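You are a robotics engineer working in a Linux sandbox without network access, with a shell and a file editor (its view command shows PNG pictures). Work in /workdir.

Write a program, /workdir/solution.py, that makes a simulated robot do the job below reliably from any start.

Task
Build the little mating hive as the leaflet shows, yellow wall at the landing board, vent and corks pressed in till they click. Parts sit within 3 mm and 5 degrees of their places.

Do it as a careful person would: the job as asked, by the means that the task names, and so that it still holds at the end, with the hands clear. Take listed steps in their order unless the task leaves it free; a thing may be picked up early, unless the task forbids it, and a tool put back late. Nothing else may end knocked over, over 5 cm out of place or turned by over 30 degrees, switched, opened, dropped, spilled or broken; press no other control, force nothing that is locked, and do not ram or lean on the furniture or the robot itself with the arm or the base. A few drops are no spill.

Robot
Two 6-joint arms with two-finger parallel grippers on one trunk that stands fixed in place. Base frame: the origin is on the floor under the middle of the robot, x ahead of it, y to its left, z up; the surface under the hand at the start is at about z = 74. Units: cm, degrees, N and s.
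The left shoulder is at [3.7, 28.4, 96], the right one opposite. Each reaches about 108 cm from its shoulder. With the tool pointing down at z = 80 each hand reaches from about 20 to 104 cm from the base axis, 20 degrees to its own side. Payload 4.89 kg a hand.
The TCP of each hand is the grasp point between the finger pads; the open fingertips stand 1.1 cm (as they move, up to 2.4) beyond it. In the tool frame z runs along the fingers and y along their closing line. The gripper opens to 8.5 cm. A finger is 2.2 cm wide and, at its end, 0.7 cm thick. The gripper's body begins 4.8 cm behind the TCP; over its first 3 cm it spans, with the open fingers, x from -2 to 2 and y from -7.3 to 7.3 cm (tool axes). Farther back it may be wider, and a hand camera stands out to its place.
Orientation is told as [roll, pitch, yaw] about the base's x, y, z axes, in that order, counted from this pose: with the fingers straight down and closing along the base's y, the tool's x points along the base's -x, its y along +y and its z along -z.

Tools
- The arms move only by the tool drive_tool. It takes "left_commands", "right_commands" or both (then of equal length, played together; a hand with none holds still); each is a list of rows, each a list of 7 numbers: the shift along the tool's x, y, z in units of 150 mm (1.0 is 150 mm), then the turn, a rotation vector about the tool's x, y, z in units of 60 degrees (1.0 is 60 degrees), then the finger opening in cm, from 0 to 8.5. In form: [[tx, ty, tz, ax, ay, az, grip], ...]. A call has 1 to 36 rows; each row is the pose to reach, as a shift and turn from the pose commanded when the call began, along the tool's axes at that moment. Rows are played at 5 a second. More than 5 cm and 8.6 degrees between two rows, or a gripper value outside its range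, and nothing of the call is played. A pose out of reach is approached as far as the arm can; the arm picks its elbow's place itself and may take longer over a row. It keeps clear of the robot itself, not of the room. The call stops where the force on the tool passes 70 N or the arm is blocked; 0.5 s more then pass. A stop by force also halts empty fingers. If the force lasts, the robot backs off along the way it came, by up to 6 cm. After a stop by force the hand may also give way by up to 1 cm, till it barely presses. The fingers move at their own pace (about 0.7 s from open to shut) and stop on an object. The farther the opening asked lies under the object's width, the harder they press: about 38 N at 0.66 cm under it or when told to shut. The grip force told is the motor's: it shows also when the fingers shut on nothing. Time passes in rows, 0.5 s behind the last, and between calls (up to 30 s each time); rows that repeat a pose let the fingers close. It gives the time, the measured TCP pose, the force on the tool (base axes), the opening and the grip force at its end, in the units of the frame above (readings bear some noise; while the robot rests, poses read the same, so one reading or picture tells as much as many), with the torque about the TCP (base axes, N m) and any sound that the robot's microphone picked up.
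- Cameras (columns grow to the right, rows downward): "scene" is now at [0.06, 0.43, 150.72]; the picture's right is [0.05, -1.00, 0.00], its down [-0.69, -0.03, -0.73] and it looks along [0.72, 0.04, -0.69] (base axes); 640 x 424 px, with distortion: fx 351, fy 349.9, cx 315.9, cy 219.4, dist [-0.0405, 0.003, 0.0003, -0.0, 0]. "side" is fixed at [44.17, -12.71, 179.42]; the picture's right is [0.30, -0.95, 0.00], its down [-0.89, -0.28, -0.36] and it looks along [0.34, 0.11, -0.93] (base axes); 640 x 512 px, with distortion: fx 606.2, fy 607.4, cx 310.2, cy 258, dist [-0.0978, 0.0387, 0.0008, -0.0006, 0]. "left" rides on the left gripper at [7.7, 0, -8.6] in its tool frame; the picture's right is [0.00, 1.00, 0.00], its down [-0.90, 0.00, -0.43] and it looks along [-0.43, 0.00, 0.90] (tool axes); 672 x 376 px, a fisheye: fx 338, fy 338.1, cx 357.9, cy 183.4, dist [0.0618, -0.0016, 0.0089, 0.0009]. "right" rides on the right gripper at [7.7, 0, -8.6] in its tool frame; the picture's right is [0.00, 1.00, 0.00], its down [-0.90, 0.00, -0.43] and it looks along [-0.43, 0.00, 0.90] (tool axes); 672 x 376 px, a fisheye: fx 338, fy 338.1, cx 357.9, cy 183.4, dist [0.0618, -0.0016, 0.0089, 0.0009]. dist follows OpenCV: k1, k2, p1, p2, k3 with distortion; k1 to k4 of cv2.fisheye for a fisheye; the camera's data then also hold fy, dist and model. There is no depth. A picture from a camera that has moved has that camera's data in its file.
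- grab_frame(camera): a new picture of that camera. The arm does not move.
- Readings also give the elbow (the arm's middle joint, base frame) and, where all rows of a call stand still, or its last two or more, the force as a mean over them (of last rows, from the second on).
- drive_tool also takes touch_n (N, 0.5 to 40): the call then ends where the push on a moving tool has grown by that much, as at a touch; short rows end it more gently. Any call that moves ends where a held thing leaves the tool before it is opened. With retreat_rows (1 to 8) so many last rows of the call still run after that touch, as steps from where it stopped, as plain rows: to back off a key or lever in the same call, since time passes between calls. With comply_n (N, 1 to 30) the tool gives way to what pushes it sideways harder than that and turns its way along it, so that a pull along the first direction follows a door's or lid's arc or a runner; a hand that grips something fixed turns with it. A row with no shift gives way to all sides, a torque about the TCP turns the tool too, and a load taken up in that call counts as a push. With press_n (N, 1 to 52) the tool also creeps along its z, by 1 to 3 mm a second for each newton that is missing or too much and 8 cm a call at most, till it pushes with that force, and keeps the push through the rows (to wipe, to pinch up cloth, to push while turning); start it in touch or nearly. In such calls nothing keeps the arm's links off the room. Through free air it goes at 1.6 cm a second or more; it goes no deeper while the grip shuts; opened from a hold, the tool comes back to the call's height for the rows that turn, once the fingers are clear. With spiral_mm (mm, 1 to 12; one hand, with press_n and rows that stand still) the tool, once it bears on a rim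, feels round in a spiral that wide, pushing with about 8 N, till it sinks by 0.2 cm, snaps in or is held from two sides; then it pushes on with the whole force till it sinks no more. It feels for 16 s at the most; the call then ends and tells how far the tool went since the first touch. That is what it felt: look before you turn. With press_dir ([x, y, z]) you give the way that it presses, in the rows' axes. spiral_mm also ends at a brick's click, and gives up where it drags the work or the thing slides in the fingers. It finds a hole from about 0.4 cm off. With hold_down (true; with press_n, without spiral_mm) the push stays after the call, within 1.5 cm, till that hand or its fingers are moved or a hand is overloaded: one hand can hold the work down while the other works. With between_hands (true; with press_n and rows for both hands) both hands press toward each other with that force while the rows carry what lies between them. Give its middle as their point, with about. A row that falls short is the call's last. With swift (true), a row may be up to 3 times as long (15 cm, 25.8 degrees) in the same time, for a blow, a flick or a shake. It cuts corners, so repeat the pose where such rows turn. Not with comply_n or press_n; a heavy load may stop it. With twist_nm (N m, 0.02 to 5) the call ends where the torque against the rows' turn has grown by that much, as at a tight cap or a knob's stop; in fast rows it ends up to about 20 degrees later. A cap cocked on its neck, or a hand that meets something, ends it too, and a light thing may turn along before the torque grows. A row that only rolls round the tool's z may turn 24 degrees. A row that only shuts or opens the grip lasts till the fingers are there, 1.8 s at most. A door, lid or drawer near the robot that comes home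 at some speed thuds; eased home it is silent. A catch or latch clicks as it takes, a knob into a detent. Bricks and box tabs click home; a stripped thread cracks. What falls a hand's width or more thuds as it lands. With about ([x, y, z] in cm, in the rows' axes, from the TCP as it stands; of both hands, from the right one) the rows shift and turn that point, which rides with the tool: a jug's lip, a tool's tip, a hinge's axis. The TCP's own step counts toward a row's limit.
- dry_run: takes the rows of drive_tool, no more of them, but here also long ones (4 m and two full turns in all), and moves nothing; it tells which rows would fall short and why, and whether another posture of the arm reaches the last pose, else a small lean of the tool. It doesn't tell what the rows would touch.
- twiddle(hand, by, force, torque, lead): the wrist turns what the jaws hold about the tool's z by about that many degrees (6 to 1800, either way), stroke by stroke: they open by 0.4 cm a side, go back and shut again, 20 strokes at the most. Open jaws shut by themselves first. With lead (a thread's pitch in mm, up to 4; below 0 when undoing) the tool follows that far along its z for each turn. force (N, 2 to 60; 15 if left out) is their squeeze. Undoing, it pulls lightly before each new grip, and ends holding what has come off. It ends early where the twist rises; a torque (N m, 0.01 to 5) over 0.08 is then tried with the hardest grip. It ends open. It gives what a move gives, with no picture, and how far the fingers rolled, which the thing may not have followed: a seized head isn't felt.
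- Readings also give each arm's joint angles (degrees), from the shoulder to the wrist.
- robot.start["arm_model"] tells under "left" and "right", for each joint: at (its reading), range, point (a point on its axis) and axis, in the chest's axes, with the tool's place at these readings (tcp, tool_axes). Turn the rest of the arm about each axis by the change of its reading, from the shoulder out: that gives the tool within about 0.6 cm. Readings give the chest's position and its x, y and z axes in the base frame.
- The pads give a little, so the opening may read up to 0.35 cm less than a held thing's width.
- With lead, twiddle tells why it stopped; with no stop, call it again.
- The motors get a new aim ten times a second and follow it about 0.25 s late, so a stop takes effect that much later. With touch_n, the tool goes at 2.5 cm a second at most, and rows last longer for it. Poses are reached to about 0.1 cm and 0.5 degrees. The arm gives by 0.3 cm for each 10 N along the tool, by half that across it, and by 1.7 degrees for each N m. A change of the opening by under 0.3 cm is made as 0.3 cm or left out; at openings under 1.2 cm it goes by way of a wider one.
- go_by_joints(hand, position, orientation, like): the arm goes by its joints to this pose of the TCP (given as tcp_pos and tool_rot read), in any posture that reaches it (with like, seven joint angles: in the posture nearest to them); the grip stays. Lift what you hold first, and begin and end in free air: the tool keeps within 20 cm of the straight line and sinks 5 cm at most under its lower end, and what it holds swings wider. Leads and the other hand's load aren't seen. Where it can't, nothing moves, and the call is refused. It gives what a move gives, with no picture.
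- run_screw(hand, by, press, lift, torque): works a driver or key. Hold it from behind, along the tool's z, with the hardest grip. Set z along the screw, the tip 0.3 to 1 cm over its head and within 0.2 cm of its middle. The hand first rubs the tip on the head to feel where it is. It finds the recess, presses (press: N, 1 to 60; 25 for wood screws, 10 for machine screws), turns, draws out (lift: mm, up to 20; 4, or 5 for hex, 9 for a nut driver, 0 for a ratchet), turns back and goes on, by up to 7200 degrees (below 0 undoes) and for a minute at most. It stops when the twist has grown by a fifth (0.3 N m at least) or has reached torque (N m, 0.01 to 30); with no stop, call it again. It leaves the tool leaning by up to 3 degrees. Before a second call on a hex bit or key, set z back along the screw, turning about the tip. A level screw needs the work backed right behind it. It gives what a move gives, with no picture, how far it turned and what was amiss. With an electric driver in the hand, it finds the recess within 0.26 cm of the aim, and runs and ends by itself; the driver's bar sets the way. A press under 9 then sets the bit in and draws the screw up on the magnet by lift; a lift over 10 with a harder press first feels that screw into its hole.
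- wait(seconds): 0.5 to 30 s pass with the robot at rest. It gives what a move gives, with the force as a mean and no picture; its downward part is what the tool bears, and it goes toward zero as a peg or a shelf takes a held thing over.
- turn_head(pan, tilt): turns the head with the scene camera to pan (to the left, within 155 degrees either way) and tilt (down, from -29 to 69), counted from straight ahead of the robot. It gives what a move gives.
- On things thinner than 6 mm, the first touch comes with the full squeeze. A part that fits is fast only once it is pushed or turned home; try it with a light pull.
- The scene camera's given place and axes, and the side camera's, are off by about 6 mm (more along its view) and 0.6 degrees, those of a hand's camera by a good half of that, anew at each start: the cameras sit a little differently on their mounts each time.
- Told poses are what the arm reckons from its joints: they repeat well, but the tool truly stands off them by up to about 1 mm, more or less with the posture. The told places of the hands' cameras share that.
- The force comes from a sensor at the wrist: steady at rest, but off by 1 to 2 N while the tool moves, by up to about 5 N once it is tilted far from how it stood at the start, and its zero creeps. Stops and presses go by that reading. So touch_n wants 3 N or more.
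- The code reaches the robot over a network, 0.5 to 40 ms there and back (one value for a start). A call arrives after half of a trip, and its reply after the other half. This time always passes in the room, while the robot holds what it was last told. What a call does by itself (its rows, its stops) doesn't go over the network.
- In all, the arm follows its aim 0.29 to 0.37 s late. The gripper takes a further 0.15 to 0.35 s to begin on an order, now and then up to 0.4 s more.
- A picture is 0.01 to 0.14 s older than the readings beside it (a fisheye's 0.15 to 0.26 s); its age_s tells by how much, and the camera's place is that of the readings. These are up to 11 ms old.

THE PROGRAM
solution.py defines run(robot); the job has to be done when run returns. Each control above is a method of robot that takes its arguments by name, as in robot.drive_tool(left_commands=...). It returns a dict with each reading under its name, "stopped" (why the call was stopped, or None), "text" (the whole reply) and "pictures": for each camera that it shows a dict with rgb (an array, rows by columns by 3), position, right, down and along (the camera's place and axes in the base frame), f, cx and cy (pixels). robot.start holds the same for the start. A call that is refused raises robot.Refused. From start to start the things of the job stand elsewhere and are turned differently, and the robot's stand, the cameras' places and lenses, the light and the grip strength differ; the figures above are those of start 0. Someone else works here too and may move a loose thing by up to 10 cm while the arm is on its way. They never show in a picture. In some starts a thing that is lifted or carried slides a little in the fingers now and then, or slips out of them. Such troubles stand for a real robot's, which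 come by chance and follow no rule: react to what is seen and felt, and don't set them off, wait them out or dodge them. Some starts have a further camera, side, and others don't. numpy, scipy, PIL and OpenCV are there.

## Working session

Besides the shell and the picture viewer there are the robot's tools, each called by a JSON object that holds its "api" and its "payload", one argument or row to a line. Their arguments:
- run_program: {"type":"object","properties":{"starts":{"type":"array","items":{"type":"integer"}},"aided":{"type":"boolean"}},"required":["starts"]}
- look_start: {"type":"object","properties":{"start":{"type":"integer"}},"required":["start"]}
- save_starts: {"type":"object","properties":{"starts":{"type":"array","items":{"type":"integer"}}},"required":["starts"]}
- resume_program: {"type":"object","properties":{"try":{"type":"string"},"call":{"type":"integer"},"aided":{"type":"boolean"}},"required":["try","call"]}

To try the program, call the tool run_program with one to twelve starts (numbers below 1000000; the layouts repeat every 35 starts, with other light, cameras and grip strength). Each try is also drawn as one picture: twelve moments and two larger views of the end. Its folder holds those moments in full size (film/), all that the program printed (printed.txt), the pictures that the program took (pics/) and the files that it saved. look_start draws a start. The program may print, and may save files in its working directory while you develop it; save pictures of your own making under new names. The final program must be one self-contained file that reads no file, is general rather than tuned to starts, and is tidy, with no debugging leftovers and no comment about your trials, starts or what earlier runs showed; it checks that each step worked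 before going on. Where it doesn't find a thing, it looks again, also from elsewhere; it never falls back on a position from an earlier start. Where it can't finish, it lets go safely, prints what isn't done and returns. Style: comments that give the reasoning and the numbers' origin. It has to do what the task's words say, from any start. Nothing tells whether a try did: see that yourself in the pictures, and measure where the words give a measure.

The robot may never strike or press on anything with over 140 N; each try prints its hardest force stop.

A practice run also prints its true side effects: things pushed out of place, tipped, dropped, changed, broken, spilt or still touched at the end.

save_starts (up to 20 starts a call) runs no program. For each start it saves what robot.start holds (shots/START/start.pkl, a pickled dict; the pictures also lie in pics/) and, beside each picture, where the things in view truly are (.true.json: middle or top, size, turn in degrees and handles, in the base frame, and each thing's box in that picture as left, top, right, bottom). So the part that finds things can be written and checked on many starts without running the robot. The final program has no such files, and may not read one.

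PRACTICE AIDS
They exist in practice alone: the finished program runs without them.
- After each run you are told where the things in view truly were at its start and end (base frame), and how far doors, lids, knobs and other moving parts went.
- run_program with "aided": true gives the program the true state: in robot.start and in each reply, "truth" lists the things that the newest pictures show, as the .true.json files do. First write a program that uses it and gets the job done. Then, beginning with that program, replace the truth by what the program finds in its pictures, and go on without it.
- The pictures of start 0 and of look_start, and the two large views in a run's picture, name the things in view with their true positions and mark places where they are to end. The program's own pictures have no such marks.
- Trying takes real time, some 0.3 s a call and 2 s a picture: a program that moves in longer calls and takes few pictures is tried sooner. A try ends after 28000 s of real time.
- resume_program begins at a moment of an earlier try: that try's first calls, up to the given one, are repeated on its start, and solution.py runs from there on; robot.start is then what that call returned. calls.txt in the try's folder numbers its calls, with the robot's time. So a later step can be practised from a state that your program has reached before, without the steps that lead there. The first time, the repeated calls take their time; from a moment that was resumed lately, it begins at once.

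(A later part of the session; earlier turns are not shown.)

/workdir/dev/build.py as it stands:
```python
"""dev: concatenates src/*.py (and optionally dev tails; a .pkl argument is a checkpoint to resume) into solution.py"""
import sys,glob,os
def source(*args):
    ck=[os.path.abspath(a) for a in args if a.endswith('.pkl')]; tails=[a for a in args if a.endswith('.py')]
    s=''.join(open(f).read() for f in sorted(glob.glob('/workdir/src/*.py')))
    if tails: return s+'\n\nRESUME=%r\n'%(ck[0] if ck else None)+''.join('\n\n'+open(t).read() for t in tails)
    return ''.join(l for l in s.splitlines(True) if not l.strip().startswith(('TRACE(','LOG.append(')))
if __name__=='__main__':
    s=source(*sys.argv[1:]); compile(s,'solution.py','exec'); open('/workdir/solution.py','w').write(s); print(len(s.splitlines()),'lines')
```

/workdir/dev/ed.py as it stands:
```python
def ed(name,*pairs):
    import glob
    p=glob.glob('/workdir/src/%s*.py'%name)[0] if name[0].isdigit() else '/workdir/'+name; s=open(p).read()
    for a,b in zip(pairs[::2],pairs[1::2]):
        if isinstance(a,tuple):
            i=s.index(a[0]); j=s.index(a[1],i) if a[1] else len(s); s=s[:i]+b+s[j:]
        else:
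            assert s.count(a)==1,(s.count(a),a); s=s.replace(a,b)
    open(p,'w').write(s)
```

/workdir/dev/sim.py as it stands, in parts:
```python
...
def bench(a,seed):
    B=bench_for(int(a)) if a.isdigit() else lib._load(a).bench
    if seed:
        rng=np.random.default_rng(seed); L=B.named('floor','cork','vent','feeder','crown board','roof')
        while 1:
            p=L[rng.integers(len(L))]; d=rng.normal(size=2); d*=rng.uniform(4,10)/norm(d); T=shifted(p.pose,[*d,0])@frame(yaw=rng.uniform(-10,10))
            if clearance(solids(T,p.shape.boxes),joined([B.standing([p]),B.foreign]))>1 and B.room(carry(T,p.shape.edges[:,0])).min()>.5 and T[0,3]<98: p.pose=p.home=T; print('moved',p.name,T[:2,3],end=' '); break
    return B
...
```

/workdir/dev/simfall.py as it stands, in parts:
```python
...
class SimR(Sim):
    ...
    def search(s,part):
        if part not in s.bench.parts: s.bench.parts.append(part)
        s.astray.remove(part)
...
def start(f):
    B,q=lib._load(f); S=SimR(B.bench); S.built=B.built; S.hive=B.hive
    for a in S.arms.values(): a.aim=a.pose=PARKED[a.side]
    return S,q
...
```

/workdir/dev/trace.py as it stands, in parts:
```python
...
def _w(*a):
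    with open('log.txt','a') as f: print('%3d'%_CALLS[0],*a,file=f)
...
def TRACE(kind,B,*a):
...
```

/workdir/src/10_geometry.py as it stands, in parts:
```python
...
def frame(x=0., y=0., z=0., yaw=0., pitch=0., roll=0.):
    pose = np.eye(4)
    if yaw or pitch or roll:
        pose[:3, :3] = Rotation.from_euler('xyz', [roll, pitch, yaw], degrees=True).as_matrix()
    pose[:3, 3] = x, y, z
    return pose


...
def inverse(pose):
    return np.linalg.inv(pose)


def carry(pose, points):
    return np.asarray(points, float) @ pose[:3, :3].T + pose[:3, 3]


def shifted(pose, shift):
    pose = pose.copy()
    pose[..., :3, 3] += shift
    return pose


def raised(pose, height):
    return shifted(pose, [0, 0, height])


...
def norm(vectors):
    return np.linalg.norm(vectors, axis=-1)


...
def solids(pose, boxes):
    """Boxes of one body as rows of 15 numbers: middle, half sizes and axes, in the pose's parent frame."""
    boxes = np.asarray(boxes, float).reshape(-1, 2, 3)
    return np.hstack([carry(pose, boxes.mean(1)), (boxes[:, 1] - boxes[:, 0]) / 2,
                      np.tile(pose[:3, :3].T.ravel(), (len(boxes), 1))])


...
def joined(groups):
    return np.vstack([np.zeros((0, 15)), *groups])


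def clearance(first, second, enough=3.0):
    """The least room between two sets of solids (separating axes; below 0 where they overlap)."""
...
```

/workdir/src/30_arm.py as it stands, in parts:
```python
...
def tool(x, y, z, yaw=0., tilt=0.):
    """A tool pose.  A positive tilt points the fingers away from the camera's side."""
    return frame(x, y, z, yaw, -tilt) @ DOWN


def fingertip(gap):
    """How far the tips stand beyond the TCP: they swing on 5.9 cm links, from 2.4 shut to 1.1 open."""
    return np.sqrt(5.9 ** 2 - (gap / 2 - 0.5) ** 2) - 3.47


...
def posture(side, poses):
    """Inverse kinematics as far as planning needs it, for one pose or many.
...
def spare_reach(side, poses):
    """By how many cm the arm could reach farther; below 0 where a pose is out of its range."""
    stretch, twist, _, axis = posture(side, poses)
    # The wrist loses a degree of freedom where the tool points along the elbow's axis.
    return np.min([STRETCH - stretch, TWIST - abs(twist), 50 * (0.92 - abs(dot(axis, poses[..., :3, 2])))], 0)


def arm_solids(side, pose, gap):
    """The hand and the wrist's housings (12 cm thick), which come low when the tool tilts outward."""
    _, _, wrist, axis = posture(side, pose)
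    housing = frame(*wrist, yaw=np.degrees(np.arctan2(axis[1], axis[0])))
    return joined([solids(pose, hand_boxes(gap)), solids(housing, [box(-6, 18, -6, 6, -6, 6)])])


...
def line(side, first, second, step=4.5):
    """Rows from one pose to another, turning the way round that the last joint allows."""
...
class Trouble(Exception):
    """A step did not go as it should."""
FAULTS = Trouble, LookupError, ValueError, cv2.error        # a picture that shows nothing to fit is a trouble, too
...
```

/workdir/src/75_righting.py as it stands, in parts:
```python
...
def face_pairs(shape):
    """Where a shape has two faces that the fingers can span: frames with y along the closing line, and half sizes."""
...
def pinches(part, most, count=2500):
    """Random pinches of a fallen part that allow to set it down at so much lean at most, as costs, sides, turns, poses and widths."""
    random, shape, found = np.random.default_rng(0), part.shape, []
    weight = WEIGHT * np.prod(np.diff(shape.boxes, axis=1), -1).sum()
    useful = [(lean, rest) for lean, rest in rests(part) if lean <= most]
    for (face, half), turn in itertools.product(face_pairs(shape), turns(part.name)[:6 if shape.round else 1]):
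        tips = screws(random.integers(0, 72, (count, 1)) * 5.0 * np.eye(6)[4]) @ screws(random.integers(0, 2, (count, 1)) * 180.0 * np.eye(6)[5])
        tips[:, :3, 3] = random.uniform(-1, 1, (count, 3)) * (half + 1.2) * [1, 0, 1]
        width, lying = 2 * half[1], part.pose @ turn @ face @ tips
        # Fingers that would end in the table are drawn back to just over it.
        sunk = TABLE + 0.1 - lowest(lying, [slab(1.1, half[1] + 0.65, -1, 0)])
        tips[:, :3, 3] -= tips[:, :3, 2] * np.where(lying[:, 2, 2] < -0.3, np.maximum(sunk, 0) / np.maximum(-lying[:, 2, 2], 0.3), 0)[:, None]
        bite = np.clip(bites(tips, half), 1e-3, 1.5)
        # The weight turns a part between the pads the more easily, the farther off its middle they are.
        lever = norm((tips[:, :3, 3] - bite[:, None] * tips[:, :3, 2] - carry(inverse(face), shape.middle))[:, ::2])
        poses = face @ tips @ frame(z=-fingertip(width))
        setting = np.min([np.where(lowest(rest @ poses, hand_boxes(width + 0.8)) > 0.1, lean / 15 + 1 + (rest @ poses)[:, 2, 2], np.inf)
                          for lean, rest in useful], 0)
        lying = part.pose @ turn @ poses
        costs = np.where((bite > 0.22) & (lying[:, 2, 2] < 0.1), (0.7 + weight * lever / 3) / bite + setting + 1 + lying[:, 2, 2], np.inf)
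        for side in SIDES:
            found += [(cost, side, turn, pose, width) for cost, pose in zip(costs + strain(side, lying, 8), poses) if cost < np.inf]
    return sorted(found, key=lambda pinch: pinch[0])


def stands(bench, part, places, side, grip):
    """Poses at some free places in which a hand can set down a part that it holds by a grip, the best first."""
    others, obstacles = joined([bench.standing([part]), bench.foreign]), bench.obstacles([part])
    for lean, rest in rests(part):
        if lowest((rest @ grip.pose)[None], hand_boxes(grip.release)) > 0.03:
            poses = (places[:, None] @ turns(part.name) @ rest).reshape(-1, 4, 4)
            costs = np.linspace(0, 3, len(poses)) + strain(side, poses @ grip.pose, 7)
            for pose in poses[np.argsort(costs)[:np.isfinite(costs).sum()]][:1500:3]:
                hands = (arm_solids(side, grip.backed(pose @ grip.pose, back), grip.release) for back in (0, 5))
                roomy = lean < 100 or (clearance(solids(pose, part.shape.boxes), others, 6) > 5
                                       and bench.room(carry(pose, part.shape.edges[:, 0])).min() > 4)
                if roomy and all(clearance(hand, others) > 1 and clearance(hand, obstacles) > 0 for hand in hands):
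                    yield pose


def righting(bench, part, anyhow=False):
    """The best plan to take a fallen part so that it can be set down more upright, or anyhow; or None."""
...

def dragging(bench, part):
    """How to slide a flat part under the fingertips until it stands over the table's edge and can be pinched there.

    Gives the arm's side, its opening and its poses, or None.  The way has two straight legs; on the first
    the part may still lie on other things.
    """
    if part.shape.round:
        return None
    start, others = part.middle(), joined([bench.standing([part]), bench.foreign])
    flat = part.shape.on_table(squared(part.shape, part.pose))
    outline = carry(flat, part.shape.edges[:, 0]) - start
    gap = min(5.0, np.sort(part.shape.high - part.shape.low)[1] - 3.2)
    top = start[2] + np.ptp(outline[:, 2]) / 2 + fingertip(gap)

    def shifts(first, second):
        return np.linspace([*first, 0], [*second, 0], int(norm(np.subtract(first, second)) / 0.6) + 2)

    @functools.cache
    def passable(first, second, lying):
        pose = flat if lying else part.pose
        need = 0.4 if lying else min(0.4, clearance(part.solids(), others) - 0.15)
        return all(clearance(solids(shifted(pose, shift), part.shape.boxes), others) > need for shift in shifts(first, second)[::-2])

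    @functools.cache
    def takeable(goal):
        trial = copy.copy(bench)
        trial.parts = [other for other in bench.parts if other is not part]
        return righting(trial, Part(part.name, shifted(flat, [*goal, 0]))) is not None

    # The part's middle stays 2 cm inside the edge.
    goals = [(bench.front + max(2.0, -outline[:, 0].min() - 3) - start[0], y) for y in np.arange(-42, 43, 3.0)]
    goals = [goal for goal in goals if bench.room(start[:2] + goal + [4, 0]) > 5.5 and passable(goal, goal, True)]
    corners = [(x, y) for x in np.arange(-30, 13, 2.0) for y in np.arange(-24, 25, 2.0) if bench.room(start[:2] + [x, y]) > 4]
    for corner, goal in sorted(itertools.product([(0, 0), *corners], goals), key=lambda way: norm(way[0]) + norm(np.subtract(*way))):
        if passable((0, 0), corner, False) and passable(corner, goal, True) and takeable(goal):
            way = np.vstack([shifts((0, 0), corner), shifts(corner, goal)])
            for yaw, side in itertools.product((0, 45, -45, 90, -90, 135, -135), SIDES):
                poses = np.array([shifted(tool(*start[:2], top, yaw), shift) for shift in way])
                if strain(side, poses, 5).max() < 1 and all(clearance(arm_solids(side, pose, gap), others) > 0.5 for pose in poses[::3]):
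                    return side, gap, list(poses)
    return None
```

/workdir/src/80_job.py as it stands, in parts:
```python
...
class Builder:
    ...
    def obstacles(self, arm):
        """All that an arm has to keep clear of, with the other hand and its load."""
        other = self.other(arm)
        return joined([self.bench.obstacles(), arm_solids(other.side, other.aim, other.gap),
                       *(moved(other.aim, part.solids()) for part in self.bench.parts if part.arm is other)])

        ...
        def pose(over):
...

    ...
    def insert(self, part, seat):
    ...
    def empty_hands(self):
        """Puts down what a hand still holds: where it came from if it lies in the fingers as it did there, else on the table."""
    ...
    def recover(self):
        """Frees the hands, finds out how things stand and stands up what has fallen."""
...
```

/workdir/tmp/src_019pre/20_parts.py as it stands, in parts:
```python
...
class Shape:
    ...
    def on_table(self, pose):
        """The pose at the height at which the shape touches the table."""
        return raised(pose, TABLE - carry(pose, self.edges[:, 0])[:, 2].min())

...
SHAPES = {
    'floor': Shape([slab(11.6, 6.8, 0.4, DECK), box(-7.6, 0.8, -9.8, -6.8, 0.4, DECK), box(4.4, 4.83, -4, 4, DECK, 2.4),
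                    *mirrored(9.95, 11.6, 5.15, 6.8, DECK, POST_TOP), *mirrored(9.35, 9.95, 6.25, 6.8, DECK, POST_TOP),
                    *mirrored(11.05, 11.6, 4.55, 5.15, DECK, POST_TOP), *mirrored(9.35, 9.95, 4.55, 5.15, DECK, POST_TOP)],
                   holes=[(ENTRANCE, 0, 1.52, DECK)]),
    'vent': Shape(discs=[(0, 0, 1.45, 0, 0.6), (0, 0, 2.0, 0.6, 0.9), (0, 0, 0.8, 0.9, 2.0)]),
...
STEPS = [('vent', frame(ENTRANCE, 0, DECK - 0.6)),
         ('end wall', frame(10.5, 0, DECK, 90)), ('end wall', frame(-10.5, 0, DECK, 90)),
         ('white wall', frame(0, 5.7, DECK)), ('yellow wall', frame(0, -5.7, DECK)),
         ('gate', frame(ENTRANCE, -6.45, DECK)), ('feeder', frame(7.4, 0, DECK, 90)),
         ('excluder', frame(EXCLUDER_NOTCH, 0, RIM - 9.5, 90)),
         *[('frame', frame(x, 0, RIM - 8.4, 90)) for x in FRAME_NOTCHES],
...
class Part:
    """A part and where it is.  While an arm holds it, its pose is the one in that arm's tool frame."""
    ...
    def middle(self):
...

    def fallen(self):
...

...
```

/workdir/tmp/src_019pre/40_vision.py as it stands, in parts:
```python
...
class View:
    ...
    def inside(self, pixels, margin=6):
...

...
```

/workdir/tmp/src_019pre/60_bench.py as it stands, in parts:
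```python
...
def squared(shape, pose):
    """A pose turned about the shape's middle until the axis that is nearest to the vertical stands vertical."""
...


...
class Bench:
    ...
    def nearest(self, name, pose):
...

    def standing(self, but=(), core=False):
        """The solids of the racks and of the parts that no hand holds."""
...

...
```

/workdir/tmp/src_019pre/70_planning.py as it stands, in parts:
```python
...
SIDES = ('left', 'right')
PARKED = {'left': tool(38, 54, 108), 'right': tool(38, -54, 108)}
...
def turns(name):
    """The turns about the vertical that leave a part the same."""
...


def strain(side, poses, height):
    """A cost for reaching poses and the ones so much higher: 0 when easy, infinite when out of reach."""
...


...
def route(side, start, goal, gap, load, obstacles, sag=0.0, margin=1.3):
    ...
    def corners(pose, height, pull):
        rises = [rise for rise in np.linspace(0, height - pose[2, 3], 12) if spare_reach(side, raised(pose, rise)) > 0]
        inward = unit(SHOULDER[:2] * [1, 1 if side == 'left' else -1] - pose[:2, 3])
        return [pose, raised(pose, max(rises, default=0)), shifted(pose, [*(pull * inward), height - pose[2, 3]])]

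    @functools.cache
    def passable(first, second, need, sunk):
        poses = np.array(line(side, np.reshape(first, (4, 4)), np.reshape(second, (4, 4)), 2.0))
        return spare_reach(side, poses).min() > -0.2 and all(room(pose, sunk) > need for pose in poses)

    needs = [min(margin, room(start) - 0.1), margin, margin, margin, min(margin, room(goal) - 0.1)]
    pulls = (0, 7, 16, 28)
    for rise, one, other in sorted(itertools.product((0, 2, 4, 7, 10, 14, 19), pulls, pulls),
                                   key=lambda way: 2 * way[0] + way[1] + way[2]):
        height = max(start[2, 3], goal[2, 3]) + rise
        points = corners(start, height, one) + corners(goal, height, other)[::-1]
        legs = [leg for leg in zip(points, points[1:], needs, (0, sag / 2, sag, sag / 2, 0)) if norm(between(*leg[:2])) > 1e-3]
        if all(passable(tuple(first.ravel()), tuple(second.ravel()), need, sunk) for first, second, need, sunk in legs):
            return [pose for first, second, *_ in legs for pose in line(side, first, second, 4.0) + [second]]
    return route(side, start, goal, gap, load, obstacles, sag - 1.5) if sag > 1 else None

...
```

```bash
cd /workdir && cat > tmp/t1.py <<'E'
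from simfall import *
import traceback
S,q=start('tmp/falls/excluder_24_10_11.pkl'); S.astray.append(q); S.recover(); a=S.arms['left']
print(a.aim[:3,3],a.aim[:3,:3].round(2).tolist(),[ (spare_reach('left',raised(a.aim,h)).round(1),clearance(arm_solids('left',raised(a.aim,h),a.gap),S.obstacles(a)).__round__(1)) for h in (0,3,8,15,25)])
L=np.array(line('left',raised(a.aim,25),PARKED['left'],4)); print(spare_reach('left',L),posture('left',L)[1])
S,q=start('tmp/falls/endwall_4_3_10.pkl'); S.astray.append(q)
try: S.recover()
except Trouble: pass
print(q.middle(),q.pose[:3,:3],S.bench.front,S.hive.pose[:3,3],[(p.name,p.pose[:2,3]) for p in S.bench.parts if norm(p.middle()-q.middle())<24])
for y in (-60,-50,-10,10,20):
  for yaw in (0,30,90,180,-90,-30):
    P=Part('end wall',q.shape.on_table(frame(S.bench.front+2.05,y,75,yaw)@frame(roll=90)@inverse(frame(*q.shape.middle)))); b=copy.copy(S.bench); b.parts=[]; b.racks={}
    pl=righting(b,P); print(y,yaw,P.pose[:3,2],len(pinches(P,60)),pl and (pl.side,round(pl.cost,1),(P.pose@pl.grip.pose)[:3,2]))
E
./py tmp/t1.py
```

```text
[ 56.69 -20.35  83.05] [[0.17, 0.0, 0.98], [-0.98, 0.0, 0.17], [0.0, -1.0, 0.0]] [(np.float64(-0.3), 3.0), (np.float64(-0.3), 3.0), (np.float64(-0.3), 3.0), (np.float64(-0.3), 3.0), (np.float64(-0.3), 3.0)]
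[ 2.01  5.2   9.33 14.46 20.59 27.66 35.47 43.69 40.23 32.92 27.   22.88 20.68 20.23 21.22 23.28 26.08 29.36 32.9  36.49 38.75 38.81 39.18] [ 97.28 101.19 102.95 103.16 102.1   99.86  96.41  91.61  85.3   77.26  67.43  56.06  43.8   31.59  20.21  10.05   1.08  -6.94 -14.29 -21.27 -28.14 -35.11 -42.37]
[82.72 13.5  74.5 ] [[-0. -0.  1.]
 [ 1.  0.  0.]
 [-0.  1.  0.]] 58.2 [ 66.  -26.5  74. ] [('crown board', array([83.52, 36.7 ])), ('feeder', array([66.15, 11.83])), ('yellow wall', array([84.24, -5.76])), ('white wall', array([84.25, -1.16])), ('end wall', array([77.92, 13.5 ])), ('gate', array([65.23,  0.95])), ('cork', array([69.23, 26.51]))]
-60 0 [ 0. -1.  0.] 449 ('right', np.float64(2.4), array([ 0.42,  0.91, -0.  ]))
-60 30 [ 0.5  -0.87  0.  ] 476 ('right', np.float64(3.1), array([ 0.26,  0.97, -0.  ]))
-60 90 [ 1. -0.  0.] 408 None
-60 180 [0. 1. 0.] 521 ('right', np.float64(2.5), array([ 0.71, -0.71, -0.  ]))
-60 -90 [-1. -0.  0.] 497 ('right', np.float64(2.1), array([ 0.97, -0.26, -0.  ]))
-60 -30 [-0.5  -0.87  0.  ] 513 ('right', np.float64(2.2), array([ 0.42,  0.91, -0.  ]))
-50 0 [ 0. -1.  0.] 527 ('right', np.float64(2.6), array([ 0.34,  0.94, -0.  ]))
-50 30 [ 0.5  -0.87  0.  ] 563 ('right', np.float64(3.1), array([ 0.26,  0.97, -0.  ]))
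-50 90 [ 1. -0.  0.] 567 None
-50 180 [0. 1. 0.] 534 ('right', np.float64(2.5), array([ 0.71, -0.71, -0.  ]))
-50 -90 [-1. -0.  0.] 494 ('right', np.float64(2.1), array([ 0.97, -0.26, -0.  ]))
-50 -30 [-0.5  -0.87  0.  ] 541 ('right', np.float64(2.7), array([ 1., -0., -0.]))
-10 0 [ 0. -1.  0.] 544 ('right', np.float64(2.5), array([ 0.64,  0.77, -0.  ]))
-10 30 [ 0.5  -0.87  0.  ] 357 None
-10 90 [ 1. -0.  0.] 261 None
-10 180 [0. 1. 0.] 624 ('left', np.float64(2.4), array([ 0.42, -0.91, -0.  ]))
-10 -90 [-1. -0.  0.] 911 ('right', np.float64(2.1), array([ 1.  ,  0.09, -0.  ]))
-10 -30 [-0.5  -0.87  0.  ] 686 ('right', np.float64(2.2), array([ 0.71,  0.71, -0.  ]))
10 0 [ 0. -1.  0.] 600 ('right', np.float64(2.3), array([ 0.5 ,  0.87, -0.  ]))
10 30 [ 0.5  -0.87  0.  ] 386 None
10 90 [ 1. -0.  0.] 299 None
10 180 [0. 1. 0.] 531 ('left', np.float64(2.5), array([ 0.71, -0.71, -0.  ]))
10 -90 [-1. -0.  0.] 935 ('left', np.float64(2.1), array([ 1.  ,  0.09, -0.  ]))
10 -30 [-0.5  -0.87  0.  ] 848 ('right', np.float64(2.2), array([ 0.71,  0.71, -0.  ]))
20 0 [ 0. -1.  0.] 735 ('right', np.float64(2.3), array([ 0.5 ,  0.87, -0.  ]))
20 30 [ 0.5  -0.87  0.  ] 532 ('right', np.float64(3.7), array([ 0.71,  0.71, -0.  ]))
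20 90 [ 1. -0.  0.] 413 None
20 180 [0. 1. 0.] 518 ('left', np.float64(3.0), array([ 0.91, -0.42, -0.  ]))
20 -90 [-1. -0.  0.] 892 ('left', np.float64(2.1), array([ 1.  ,  0.09, -0.  ]))
20 -30 [-0.5  -0.87  0.  ] 956 ('right', np.float64(2.2), array([ 0.71,  0.71, -0.  ]))
```

```bash
cd /workdir && cat > tmp/e1.py <<'E'
import sys; sys.path.insert(0,'dev')
from ed import ed
ed('70','''        rises = [rise for rise in np.linspace(0, height - pose[2, 3], 12) if spare_reach(side, raised(pose, rise)) > 0]
''','''        rises = [rise for rise in np.linspace(0, height - pose[2, 3], 12) if spare_reach(side, raised(pose, rise)) > least]
''','spare_reach(side, poses).min() > -0.2 and','spare_reach(side, poses).min() > least - 0.2 and',
'''    pulls = (0, 7, 16, 28)
''','''    pulls, least = (0, 7, 16, 28), min(0, spare_reach(side, start) - 0.05)
''')
ed('75','''    for (face, half), turn in itertools.product(face_pairs(shape), turns(part.name)[:6 if shape.round else 1]):
''','''    # An end wall is a plain board, the same either way up.
    variants = [np.eye(4), frame(z=shape.high[2], roll=180)] if part.name == 'end wall' else turns(part.name)[:6 if shape.round else 1]
    for (face, half), turn in itertools.product(face_pairs(shape), variants):
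''',
'''+ setting + 1 + lying[:, 2, 2], np.inf)
''','''+ setting + 1 + lying[:, 2, 2], np.inf)
        costs += (1 - (part.pose @ turn)[2, 2]) / 2
''',
'''            costs = np.linspace(0, 3, len(poses)) + strain(side, poses @ grip.pose, 7)
''','''            costs = np.linspace(0, 3, len(poses)) + strain(side, poses @ grip.pose, 7)
            costs += (lean >= FLAT) * abs(poses[:, 0, 3] - bench.front - 12) / 8         # near the edge, to be slid there
''',
('def dragging(bench, part):',''),'''def dragging(bench, part):
    """How to slide a flat part under the fingertips until it stands over the table's edge and can be pinched there.

    Gives the arm's side, its opening and its poses, or None.  At first the part may still lie on other things.
    """
    if part.shape.round:
        return None
    start, others, step = part.middle(), joined([bench.standing([part]), bench.foreign]), 0.7
    flat = part.shape.on_table(squared(part.shape, part.pose))
    outline = carry(flat, part.shape.edges[:, 0]) - start
    gap = min(5.0, np.sort(part.shape.high - part.shape.low)[1] - 3.2)
    top = start[2] + np.ptp(outline[:, 2]) / 2 + fingertip(gap)
    # The part ends 3 cm over the edge, but its middle stays 2 cm inside.
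    edge, touching = bench.front + max(2.0, -outline[:, 0].min() - 3), min(0.4, clearance(part.solids(), others) - 0.15)
    trial = copy.copy(bench)
    trial.parts = [other for other in bench.parts if other is not part]

    def shift(cell):
        return np.array([max(step * cell[0], edge - start[0]), step * cell[1], 0])

    def room(pose, cell):
        return clearance(solids(shifted(pose, shift(cell)), part.shape.boxes), others, 0.5)

    ways, queue, tried = {(0, 0): [(0, 0)]}, [((0, 0), False)], []
    for cell, landed in queue:              # breadth first
        if landed and start[0] + step * cell[0] <= edge and all(abs(cell[1] - other) > 4 for other in tried):
            tried.append(cell[1])
            if righting(trial, Part(part.name, shifted(flat, shift(cell)))):
                for yaw, side in itertools.product((0, 45, -45, 90, -90, 135, -135), SIDES):
                    poses = np.array([shifted(tool(*start[:2], top, yaw), shift(each)) for each in ways[cell]])
                    if strain(side, poses, 5).max() < 1 and all(clearance(arm_solids(side, pose, gap), others) > 0.5 for pose in poses[::3]):
                        return side, gap, list(poses)
        for near in ((cell[0] + x, cell[1] + y) for x, y in ((-1, 0), (0, 1), (0, -1), (1, 0), (-1, 1), (-1, -1), (1, 1), (1, -1))):
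            if (near not in ways and len(ways[cell]) < 90 and start[0] + step * near[0] > edge - step
                    and bench.room(start + shift(near) + [4, 0, 0]) > 5.5):
                free = room(flat, near) > 0.4
                if free or not landed and room(part.pose, near) > touching:
                    ways[near] = ways[cell] + [near]
                    queue.append((near, free))
    return None
''')
E
./py tmp/e1.py; ./py dev/simfall.py $(grep -E "endw|excl|floor" tmp/hard.txt) tmp/falls/feeder_31_9_11.pkl; grep DRAG tmp/sf1.txt
```

```text
FAIL endwall_24_5_11 [88 -4 75] 88 4s cannot get hold of the fallen 
FAIL endwall_27_5_11 [ 69 -18 77] 92 4s cannot get hold of the fallen 
FAIL endwall_31_5_10 [ 82 -16 78] 95 5s cannot get hold of the fallen 
FAIL endwall_31_5_11 [ 86 -18 79] 18 4s cannot get hold of the fallen 
ok endwall_4_3_10 [ 70 -24 80] 133 2s Pr2.0 gr0.9
FAIL endwall_8_5_11 [101 -7 75] 90 3s cannot get hold of the fallen 
ok excluder_24_10_11 [ 65 -18 74] 90 4s Pl4.7 gr0.5
FAIL floor_27_2_11 [ 64 -11 85] 43 31s Pr3.7 REACH -1.1 REACH -1.1 REACH -1.1 REACH -1.1 REACH -1.1 gr0.0 no free way for the right arm gr0.0 no free way for the right arm
ok feeder_31_9_11 [ 69 -54 76] 90 6s DRAG ->90 Pr3.0 gr0.1
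ok feeder_31_9_11 [ 69 -54 76] 90 5s DRAG ->90 Pr2.5 gr0.1
ok frame_24_14_10 [ 87 -29 85] 146 5s DRAG ->180 Pr3.3 gr0.5
ok yellowwall_27_7_10 [80 10 76] 111 8s DRAG ->98 Pl5.2 gl0.3
```

```bash
cd /workdir && cat > dev/x_skip.py <<'E'
# dev only: drop settings; a part whose recovery fails is skipped
DROP_P=0.45; DROP_RANGE=(9,36); DROP_NAMES=[n for n in SHAPES if n!='floor']
def _persist(s,step):
    same=0; last=None
    for attempt in range(8):
        try:
            if attempt and s.hive: s.recover()
            return step()
        except FAULTS as t:
            TRACE('TROUBLE',s,t); same=same+1 if str(t)==last else 0; last=str(t)
            if 'cannot find' in last or same>=(1 if 'cannot get' in last else 2): break
    name,seat=STEPS[s.built]; _w('NOTE SKIPPED',name)
    if step!=s.build_in or name in('yellow wall','white wall','crown board'): raise Trouble('gave up')
    s.empty_hands(); bad=[p for p in s.bench.parts if p.fallen() or p in s.astray]
    if not bad and not s.astray: bad=[s.bench.nearest(name,s.hive.pose@seat)]
    for p in bad: s.bench.parts.remove(p); s.bench.racks[object()]=p.solids()
    s.astray.clear(); s.built+=1
Builder.persist=_persist
E
cat > dev/sumd.py <<'E'
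"""dev: one line per drop: sumd.py RUN"""
import sys,glob,re
for d in sorted(glob.glob('/workdir/runs/%s_*'%sys.argv[1]),key=lambda d:int(d.split('start')[-1].split('_')[0])):
    L=open(d+'/log.txt').read().split('\n'); print('==',d.split('/')[-1],L[-2]); cur=[]
    def flush():
        if any(not c.startswith(('g','ok')) for c in cur[1:]): print('  ',*cur)
    for l in L:
        n=l.split()[0] if l.strip() else ''
        if 'STEP' in l: flush(); cur=[n+' '+' '.join(l.split()[3:-1])+':']
        elif 'INDUCED' in l: cur.append('DROP@'+n)
        elif 'PLAN' in l: cur.append('P@'+n if 'PINCH' in l else 'g')
        elif ' guess ' in l:
            m=re.search(r'sup ([\d.]+).*TRUE-est \[(.*?)\].*tilt (\d+) \(est ([\d.]+)',l)
            if m: e=sum(float(x)**2 for x in m[2].split())**.5; cur.append('[s%s e%.1f %s/%.0f]'%(m[1],e,m[3],float(m[4])))
            else: cur.append('[s%s ?]'%re.search(r'sup ([\d.]+)',l)[1])
        elif ' drag ' in l: cur.append('DRAG@'+n)
        elif 'TROUBLE' in l and not (cur and cur[-1].startswith('DROP')): cur.append('<%s %s>'%(n,l.split('TROUBLE')[1].strip()[:45]))
        elif 'SKIPPED' in l: cur.append('**SKIPPED**')
        elif 'STOP' in l and 'left the tool' not in l: cur.append('<%s %s>'%(n,l.split('STOP')[1][:70]))
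        elif 'off seat' in l and float(l.split()[3])<1: cur.append('ok')
    flush()
E
cp -r src tmp/src_020; ./py dev/build.py dev/trace.py dev/x_skip.py dev/x_drop.py
```

```text
2380 lines
```

{"api": "run_program", "payload": {
  "starts": [107,108,109,110,111,112,114,116],
  "aided": true
}}

```text
start 107: the program ran to its end; ended at 874 s after 367 calls; force stops 0; side effects: nuc grid is still touched; picture: runs/020_start107/film.png
truly, at the start (base frame, cm): hive floor middle [80.6, 5.5, 80.9], turned -91.0 degrees; yellow front wall middle [84.2, -15.3, 79.3], turned -180.0 degrees; white long wall middle [86.7, -10.8, 79.3], turned 177.0 degrees; end wall middle [77.8, -19.9, 79.3], turned -90.0 degrees; end wall middle [90.6, -19.9, 79.3], turned -90.0 degrees; comb frame middle [87.0, -26.8, 80.0], turned -90.0 degrees; comb frame middle [87.0, -30.4, 80.0], turned -90.0 degrees; comb frame middle [87.0, -34.0, 80.0], turned -90.0 degrees; comb frame middle [87.0, -37.6, 80.0], turned -90.0 degrees; queen excluder middle [75.8, -32.2, 79.4], turned 0.0 degrees; feeder tub middle [64.7, 6.9, 78.7], turned -42.0 degrees; entrance gate middle [65.2, -9.0, 77.2], turned -90.0 degrees; crown board middle [86.7, 25.8, 75.1], turned 1.0 degrees; hive roof middle [84.1, 43.5, 76.9], turned 3.0 degrees; vent insert middle [93.7, -5.0, 75.0], turned 114.0 degrees; cork stopper middle [66.2, 20.5, 75.0], turned -124.0 degrees
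truly, at the end (base frame, cm): hive floor middle [72.1, 8.1, 80.9], turned 180.0 degrees; yellow front wall middle [72.1, 12.7, 80.4], turned 180.0 degrees; white long wall middle [72.1, 0.8, 80.4], turned 180.0 degrees; end wall middle [61.6, 6.5, 80.4], turned -1.0 degrees; end wall middle [82.6, 6.5, 80.4], turned 0.0 degrees; comb frame middle [87.0, -26.8, 80.0], turned -90.0 degrees; comb frame middle [87.0, -30.4, 80.0], turned -90.0 degrees; comb frame middle [87.0, -34.0, 80.0], turned -90.0 degrees; comb frame middle [87.0, -37.6, 80.0], turned -90.0 degrees; queen excluder middle [64.0, -24.7, 79.6], turned 1.0 degrees; feeder tub middle [64.7, 6.5, 80.3], turned 0.0 degrees; entrance gate middle [75.5, 13.0, 78.4], turned 0.0 degrees; crown board middle [86.7, 25.8, 75.1], turned 1.0 degrees; hive roof middle [84.1, 43.5, 76.9], turned 3.0 degrees; vent insert middle [75.5, 6.6, 75.9], turned 114.0 degrees; cork stopper middle [66.2, 20.5, 75.0], turned -124.0 degrees
the right arm did not arrive: None
the right arm did not arrive: None
the right arm did not arrive: None
Not built in: excluder, frame, frame, frame, frame, crown board, cork, cork, roof

start 108: the program ran to its end; ended at 1147 s after 477 calls; force stops 0; side effects: nuc frame is still touched; picture: runs/020_start108/film.png
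truly, at the start (base frame, cm): hive floor middle [86.3, 3.9, 80.9], turned -96.0 degrees; yellow front wall middle [84.2, -15.3, 79.3], turned -180.0 degrees; white long wall middle [84.2, -11.1, 79.3], turned -180.0 degrees; end wall middle [77.8, -19.9, 79.3], turned -90.0 degrees; end wall middle [90.6, -19.9, 79.3], turned -90.0 degrees; comb frame middle [87.0, -26.8, 80.0], turned -90.0 degrees; comb frame middle [87.0, -30.4, 80.0], turned -90.0 degrees; comb frame middle [87.0, -34.0, 80.0], turned -90.0 degrees; comb frame middle [87.0, -37.6, 80.0], turned -90.0 degrees; queen excluder middle [75.8, -32.2, 79.4], turned 0.0 degrees; feeder tub middle [85.5, -48.7, 78.7], turned 144.0 degrees; entrance gate middle [65.2, -9.0, 77.2], turned -90.0 degrees; crown board middle [85.8, 26.8, 75.1], turned -2.0 degrees; hive roof middle [83.2, 46.4, 76.9], turned -175.0 degrees; vent insert middle [65.5, 18.5, 75.0], turned -12.0 degrees; cork stopper middle [62.5, 34.8, 75.0], turned -60.0 degrees
truly, at the end (base frame, cm): hive floor middle [64.5, 11.0, 80.9], turned -90.0 degrees; yellow front wall middle [60.0, 11.0, 80.4], turned -90.0 degrees; white long wall middle [71.7, 11.0, 80.4], turned -90.0 degrees; end wall middle [66.2, 0.6, 80.4], turned -90.0 degrees; end wall middle [66.1, 21.5, 80.4], turned -90.0 degrees; comb frame middle [66.0, 19.2, 81.0], turned -90.0 degrees; comb frame middle [65.9, -27.9, 80.1], turned -175.0 degrees; comb frame middle [87.0, -34.0, 80.0], turned -90.0 degrees; comb frame middle [87.0, -37.6, 80.0], turned -90.0 degrees; queen excluder middle [66.1, 7.2, 80.4], turned -90.0 degrees; feeder tub middle [66.1, 3.7, 80.3], turned 90.0 degrees; entrance gate middle [59.6, 14.5, 78.4], turned -90.0 degrees; crown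 board middle [85.8, 26.8, 75.1], turned -2.0 degrees; hive roof middle [83.2, 46.4, 76.9], turned -175.0 degrees; vent insert middle [66.0, 14.4, 75.9], turned -12.0 degrees; cork stopper middle [62.5, 34.8, 75.0], turned -60.0 degrees
the right arm did not arrive: None
the right arm did not arrive: None
the right arm did not arrive: None
Not built in: frame, frame, frame, crown board, cork, cork, roof

start 109: the program ran to its end; ended at 2373 s after 807 calls; force stops 0; side effects: none; picture: runs/020_start109/film.png
truly, at the start (base frame, cm): hive floor middle [82.3, 16.1, 80.9], turned -92.0 degrees; yellow front wall middle [84.2, -5.3, 79.3], turned 180.0 degrees; white long wall middle [84.2, -1.1, 79.3], turned -180.0 degrees; end wall middle [77.8, -9.9, 79.3], turned -90.0 degrees; end wall middle [90.6, -9.9, 79.3], turned -90.0 degrees; comb frame middle [87.0, -16.8, 80.0], turned -90.0 degrees; comb frame middle [87.0, -20.4, 80.0], turned -90.0 degrees; comb frame middle [87.0, -24.0, 80.0], turned -90.0 degrees; comb frame middle [87.0, -27.6, 80.0], turned -90.0 degrees; queen excluder middle [75.8, -22.2, 79.4], turned 0.0 degrees; feeder tub middle [66.1, 11.8, 78.7], turned 24.0 degrees; entrance gate middle [65.2, 1.0, 77.2], turned -90.0 degrees; crown board middle [83.5, 36.8, 75.1], turned 1.0 degrees; hive roof middle [84.5, 53.4, 76.9], turned -5.0 degrees; vent insert middle [70.2, -2.3, 75.0], turned 105.0 degrees; cork stopper middle [66.6, 36.0, 75.0], turned 2.0 degrees
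truly, at the end (base frame, cm): hive floor middle [64.3, -26.5, 80.9], turned -90.0 degrees; yellow front wall middle [59.7, -26.6, 80.4], turned -90.0 degrees; white long wall middle [71.5, -26.6, 80.4], turned -90.0 degrees; end wall middle [65.8, -37.0, 80.4], turned -90.0 degrees; end wall middle [65.9, -16.0, 80.4], turned -90.0 degrees; comb frame middle [65.9, -18.5, 81.0], turned -90.0 degrees; comb frame middle [65.9, -21.6, 81.0], turned -90.0 degrees; comb frame middle [65.8, -24.8, 81.0], turned -90.0 degrees; comb frame middle [65.7, -28.0, 81.0], turned -90.0 degrees; queen excluder middle [65.8, -30.4, 80.4], turned 90.0 degrees; feeder tub middle [65.8, -33.9, 80.3], turned 90.0 degrees; entrance gate middle [59.4, -23.1, 78.4], turned -90.0 degrees; crown board middle [65.8, -26.6, 86.3], turned 90.0 degrees; hive roof middle [65.9, -26.4, 87.7], turned -90.0 degrees; vent insert middle [64.5, -12.0, 75.0], turned -41.0 degrees; cork stopper middle [65.8, -31.6, 86.3], turned 146.0 degrees
solution.py:2285: RuntimeWarning: invalid value encountered in arccos
  return 'TRUE-est %s yaw %.1f tilt %s (est %.1f) z %s'%(T[:3,:3].T@(np.array(t['centre'])-c),(t['yaw']-heading(T)+45)%90-45,t.get('tilt'),np.degrees(np.arccos(min(1,T[2,2]))),t['foot_top_z'])

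start 110: the program ran to its end; ended at 2378 s after 899 calls; force stops 0; side effects: none; picture: runs/020_start110/film.png
truly, at the start (base frame, cm): hive floor middle [83.9, 4.7, 80.9], turned -99.0 degrees; yellow front wall middle [84.2, -15.3, 79.3], turned 180.0 degrees; white long wall middle [84.2, -11.1, 79.3], turned -180.0 degrees; end wall middle [77.8, -19.9, 79.3], turned -90.0 degrees; end wall middle [90.6, -19.9, 79.3], turned -90.0 degrees; comb frame middle [87.0, -26.8, 80.0], turned -90.0 degrees; comb frame middle [87.0, -30.4, 80.0], turned -90.0 degrees; comb frame middle [87.0, -34.0, 80.0], turned -90.0 degrees; comb frame middle [87.0, -37.6, 80.0], turned -90.0 degrees; queen excluder middle [75.8, -32.2, 79.4], turned 0.0 degrees; feeder tub middle [87.8, -45.1, 78.7], turned -88.0 degrees; entrance gate middle [65.2, -9.0, 77.2], turned -90.0 degrees; crown board middle [84.2, 26.9, 75.1], turned 0.0 degrees; hive roof middle [80.5, 44.6, 76.9], turned -1.0 degrees; vent insert middle [63.3, 0.7, 75.0], turned -56.0 degrees; cork stopper middle [62.1, 19.3, 75.0], turned 63.0 degrees
truly, at the end (base frame, cm): hive floor middle [71.1, 7.8, 80.9], turned 180.0 degrees; yellow front wall middle [71.0, 12.4, 80.4], turned 180.0 degrees; white long wall middle [71.0, 0.6, 80.4], turned 180.0 degrees; end wall middle [60.6, 6.4, 80.4], turned 0.0 degrees; end wall middle [81.6, 6.3, 80.4], turned 0.0 degrees; comb frame middle [79.2, 6.3, 81.0], turned 0.0 degrees; comb frame middle [76.0, 6.4, 81.0], turned 0.0 degrees; comb frame middle [72.8, 6.2, 81.0], turned 0.0 degrees; comb frame middle [69.6, 6.3, 81.0], turned 0.0 degrees; queen excluder middle [67.5, 6.2, 80.7], turned -180.0 degrees; feeder tub middle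 [63.7, 6.4, 80.3], turned -1.0 degrees; entrance gate middle [70.4, 6.2, 76.0], turned 99.0 degrees; crown board middle [71.0, 6.3, 86.5], turned 0.0 degrees; hive roof middle [71.2, 6.4, 87.7], turned -1.0 degrees; vent insert middle [74.5, 6.3, 75.9], turned -55.0 degrees; cork stopper middle [76.0, 6.3, 86.4], turned 176.0 degrees
solution.py:2285: RuntimeWarning: invalid value encountered in arccos
  return 'TRUE-est %s yaw %.1f tilt %s (est %.1f) z %s'%(T[:3,:3].T@(np.array(t['centre'])-c),(t['yaw']-heading(T)+45)%90-45,t.get('tilt'),np.degrees(np.arccos(min(1,T[2,2]))),t['foot_top_z'])

start 111: the program ran to its end; ended at 1546 s after 644 calls; force stops 0; side effects: none; picture: runs/020_start111/film.png
truly, at the start (base frame, cm): hive floor middle [79.8, 19.1, 80.9], turned -92.0 degrees; yellow front wall middle [84.2, -0.3, 79.3], turned 180.0 degrees; white long wall middle [84.2, 3.9, 79.3], turned -180.0 degrees; end wall middle [77.8, -4.9, 79.3], turned -90.0 degrees; end wall middle [90.6, -4.9, 79.3], turned -90.0 degrees; comb frame middle [87.0, -11.8, 80.0], turned -90.0 degrees; comb frame middle [87.0, -15.4, 80.0], turned -90.0 degrees; comb frame middle [87.0, -19.0, 80.0], turned -90.0 degrees; comb frame middle [87.0, -22.6, 80.0], turned -90.0 degrees; queen excluder middle [75.8, -17.2, 79.4], turned 0.0 degrees; feeder tub middle [91.3, -32.6, 78.7], turned 123.0 degrees; entrance gate middle [65.2, 6.0, 77.2], turned -90.0 degrees; crown board middle [83.0, 40.7, 75.1], turned -5.0 degrees; hive roof middle [80.9, 59.3, 76.9], turned 6.0 degrees; vent insert middle [64.0, -10.8, 75.0], turned -137.0 degrees; cork stopper middle [61.9, 39.4, 75.0], turned -126.0 degrees
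truly, at the end (base frame, cm): hive floor middle [64.7, -20.5, 80.9], turned -90.0 degrees; yellow front wall middle [60.1, -20.5, 80.4], turned -90.0 degrees; white long wall middle [71.9, -20.6, 80.4], turned -90.0 degrees; end wall middle [66.1, -31.1, 80.4], turned -90.0 degrees; end wall middle [66.3, -10.0, 80.4], turned -90.0 degrees; comb frame middle [66.2, -12.3, 81.0], turned -90.0 degrees; comb frame middle [66.3, -15.5, 81.0], turned -90.0 degrees; comb frame middle [66.2, -18.7, 81.0], turned -90.0 degrees; comb frame middle [66.2, -21.9, 81.0], turned -90.0 degrees; queen excluder middle [66.2, -24.3, 80.4], turned 90.0 degrees; feeder tub middle [66.1, -28.1, 80.3], turned 90.0 degrees; entrance gate middle [58.4, 12.7, 74.2], turned 87.0 degrees; crown board middle [66.3, -20.6, 86.3], turned -90.0 degrees; hive roof middle [66.3, -20.4, 87.7], turned -90.0 degrees; vent insert middle [66.2, -17.1, 75.9], turned -138.0 degrees; cork stopper middle [66.3, -15.6, 86.3], turned -125.0 degrees
solution.py:2285: RuntimeWarning: invalid value encountered in arccos
  return 'TRUE-est %s yaw %.1f tilt %s (est %.1f) z %s'%(T[:3,:3].T@(np.array(t['centre'])-c),(t['yaw']-heading(T)+45)%90-45,t.get('tilt'),np.degrees(np.arccos(min(1,T[2,2]))),t['foot_top_z'])

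start 112: the program ran to its end; ended at 667 s after 233 calls; force stops 0; side effects: none; picture: runs/020_start112/film.png
truly, at the start (base frame, cm): hive floor middle [84.7, 16.3, 80.9], turned 177.0 degrees; yellow front wall middle [84.2, -5.3, 79.3], turned 180.0 degrees; white long wall middle [84.2, -1.1, 79.3], turned -180.0 degrees; end wall middle [77.8, -9.9, 79.3], turned -90.0 degrees; end wall middle [90.6, -9.9, 79.3], turned -90.0 degrees; comb frame middle [87.0, -16.8, 80.0], turned -90.0 degrees; comb frame middle [87.0, -20.4, 80.0], turned -90.0 degrees; comb frame middle [87.0, -24.0, 80.0], turned -90.0 degrees; comb frame middle [87.0, -27.6, 80.0], turned -90.0 degrees; queen excluder middle [75.8, -22.2, 79.4], turned 0.0 degrees; feeder tub middle [64.3, -25.0, 78.7], turned -75.0 degrees; entrance gate middle [65.2, 1.0, 77.2], turned -90.0 degrees; crown board middle [83.7, 39.4, 75.1], turned 1.0 degrees; hive roof middle [80.7, 55.6, 76.9], turned -1.0 degrees; vent insert middle [67.9, 13.2, 75.0], turned 177.0 degrees; cork stopper middle [66.3, 19.5, 75.0], turned 58.0 degrees
truly, at the end (base frame, cm): hive floor middle [64.5, -29.5, 80.9], turned -90.0 degrees; yellow front wall middle [74.1, -10.7, 77.3], turned -165.0 degrees; white long wall middle [71.6, -29.5, 80.4], turned -90.0 degrees; end wall middle [65.9, -40.0, 80.4], turned -90.0 degrees; end wall middle [84.5, -14.3, 78.8], turned -87.0 degrees; comb frame middle [87.0, -16.9, 80.0], turned -90.0 degrees; comb frame middle [87.0, -20.4, 80.0], turned -90.0 degrees; comb frame middle [87.0, -24.0, 80.0], turned -90.0 degrees; comb frame middle [87.0, -27.6, 80.0], turned -90.0 degrees; queen excluder middle [75.8, -22.2, 79.4], turned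 0.0 degrees; feeder tub middle [84.9, -39.0, 78.7], turned -90.0 degrees; entrance gate middle [65.2, 1.0, 77.2], turned -90.0 degrees; crown board middle [83.7, 39.4, 75.1], turned 1.0 degrees; hive roof middle [80.7, 55.6, 76.9], turned -1.0 degrees; vent insert middle [66.0, -26.1, 75.9], turned 177.0 degrees; cork stopper middle [66.3, 19.5, 75.0], turned 58.0 degrees
gave up
Not built in: yellow wall, gate, feeder, excluder, frame, frame, frame, frame, crown board, cork, cork, roof

start 114: the program ran to its end; ended at 216 s after 70 calls; force stops 0; side effects: none; picture: runs/020_start114/film.png
truly, at the start (base frame, cm): hive floor middle [89.4, 14.4, 80.9], turned -89.0 degrees; yellow front wall middle [89.2, -5.3, 79.3], turned 180.0 degrees; white long wall middle [89.2, -1.1, 79.3], turned -180.0 degrees; end wall middle [82.8, -9.9, 79.3], turned -90.0 degrees; end wall middle [95.6, -9.9, 79.3], turned -90.0 degrees; comb frame middle [92.0, -16.8, 80.0], turned -90.0 degrees; comb frame middle [92.0, -20.4, 80.0], turned -90.0 degrees; comb frame middle [92.0, -24.0, 80.0], turned -90.0 degrees; comb frame middle [92.0, -27.6, 80.0], turned -90.0 degrees; queen excluder middle [80.8, -22.2, 79.4], turned 0.0 degrees; feeder tub middle [69.0, -15.7, 78.7], turned -167.0 degrees; entrance gate middle [70.2, 1.0, 77.2], turned -90.0 degrees; crown board middle [88.2, 34.9, 75.1], turned 0.0 degrees; hive roof middle [83.7, 53.6, 76.9], turned -5.0 degrees; vent insert middle [69.3, 23.2, 75.0], turned 149.0 degrees; cork stopper middle [72.1, 16.4, 75.0], turned -23.0 degrees
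truly, at the end (base frame, cm): hive floor middle [80.9, 7.0, 87.0], turned -70.0 degrees; yellow front wall middle [89.2, -5.6, 79.3], turned -180.0 degrees; white long wall middle [89.2, -1.4, 79.3], turned -180.0 degrees; end wall middle [82.8, -9.9, 79.3], turned -90.0 degrees; end wall middle [95.6, -9.9, 79.3], turned -90.0 degrees; comb frame middle [92.0, -16.8, 80.0], turned -90.0 degrees; comb frame middle [92.0, -20.4, 80.0], turned -90.0 degrees; comb frame middle [92.0, -24.0, 80.0], turned -90.0 degrees; comb frame middle [92.0, -27.6, 80.0], turned -90.0 degrees; queen excluder middle [80.8, -22.2, 79.4], turned 0.0 degrees; feeder tub middle [89.4, -38.9, 78.7], turned -90.0 degrees; entrance gate middle [70.2, 1.0, 77.2], turned -90.0 degrees; crown board middle [88.2, 34.9, 75.1], turned 0.0 degrees; hive roof middle [83.7, 53.6, 76.9], turned -5.0 degrees; vent insert middle [69.3, 23.2, 75.0], turned 149.0 degrees; cork stopper middle [72.1, 16.4, 75.0], turned -23.0 degrees
gave up
Not built in: vent, end wall, end wall, white wall, yellow wall, gate, feeder, excluder, frame, frame, frame, frame, crown board, cork, cork, roof

start 116: the program ran to its end; ended at 2007 s after 829 calls; force stops 0; side effects: none; picture: runs/020_start116/film.png
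truly, at the start (base frame, cm): hive floor middle [87.2, 4.8, 80.9], turned -86.0 degrees; yellow front wall middle [84.2, -15.3, 79.3], turned 180.0 degrees; white long wall middle [84.2, -11.1, 79.3], turned -180.0 degrees; end wall middle [77.8, -19.9, 79.3], turned -90.0 degrees; end wall middle [90.6, -19.9, 79.3], turned -90.0 degrees; comb frame middle [87.0, -26.8, 80.0], turned -90.0 degrees; comb frame middle [87.0, -30.4, 80.0], turned -90.0 degrees; comb frame middle [87.0, -34.0, 80.0], turned -90.0 degrees; comb frame middle [87.0, -37.6, 80.0], turned -90.0 degrees; queen excluder middle [75.8, -32.2, 79.4], turned 0.0 degrees; feeder tub middle [65.1, -21.4, 78.7], turned -6.0 degrees; entrance gate middle [65.2, -9.0, 77.2], turned -90.0 degrees; crown board middle [85.6, 27.0, 75.1], turned -1.0 degrees; hive roof middle [83.3, 44.4, 76.9], turned 1.0 degrees; vent insert middle [66.0, 39.4, 75.0], turned -144.0 degrees; cork stopper middle [65.5, 22.1, 75.0], turned 101.0 degrees
truly, at the end (base frame, cm): hive floor middle [71.1, 7.8, 80.9], turned -180.0 degrees; yellow front wall middle [71.2, 12.4, 80.4], turned -180.0 degrees; white long wall middle [71.2, 0.7, 80.4], turned -180.0 degrees; end wall middle [81.7, 6.4, 80.4], turned 0.0 degrees; end wall middle [60.6, 6.3, 80.4], turned 0.0 degrees; comb frame middle [79.4, 6.4, 81.0], turned 0.0 degrees; comb frame middle [76.2, 6.4, 81.0], turned 0.0 degrees; comb frame middle [73.0, 6.3, 81.0], turned 0.0 degrees; comb frame middle [69.8, 6.3, 81.0], turned 0.0 degrees; queen excluder middle [67.3, 6.4, 80.4], turned 0.0 degrees; feeder tub middle [63.7, 6.3, 80.3], turned 0.0 degrees; entrance gate middle [74.6, 12.8, 78.4], turned 180.0 degrees; crown board middle [71.2, 6.4, 86.3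], turned 0.0 degrees; hive roof middle [71.2, 6.4, 87.7], turned 0.0 degrees; vent insert middle [74.5, 6.4, 75.9], turned 163.0 degrees; cork stopper middle [66.2, 6.3, 86.3], turned 99.0 degrees
```

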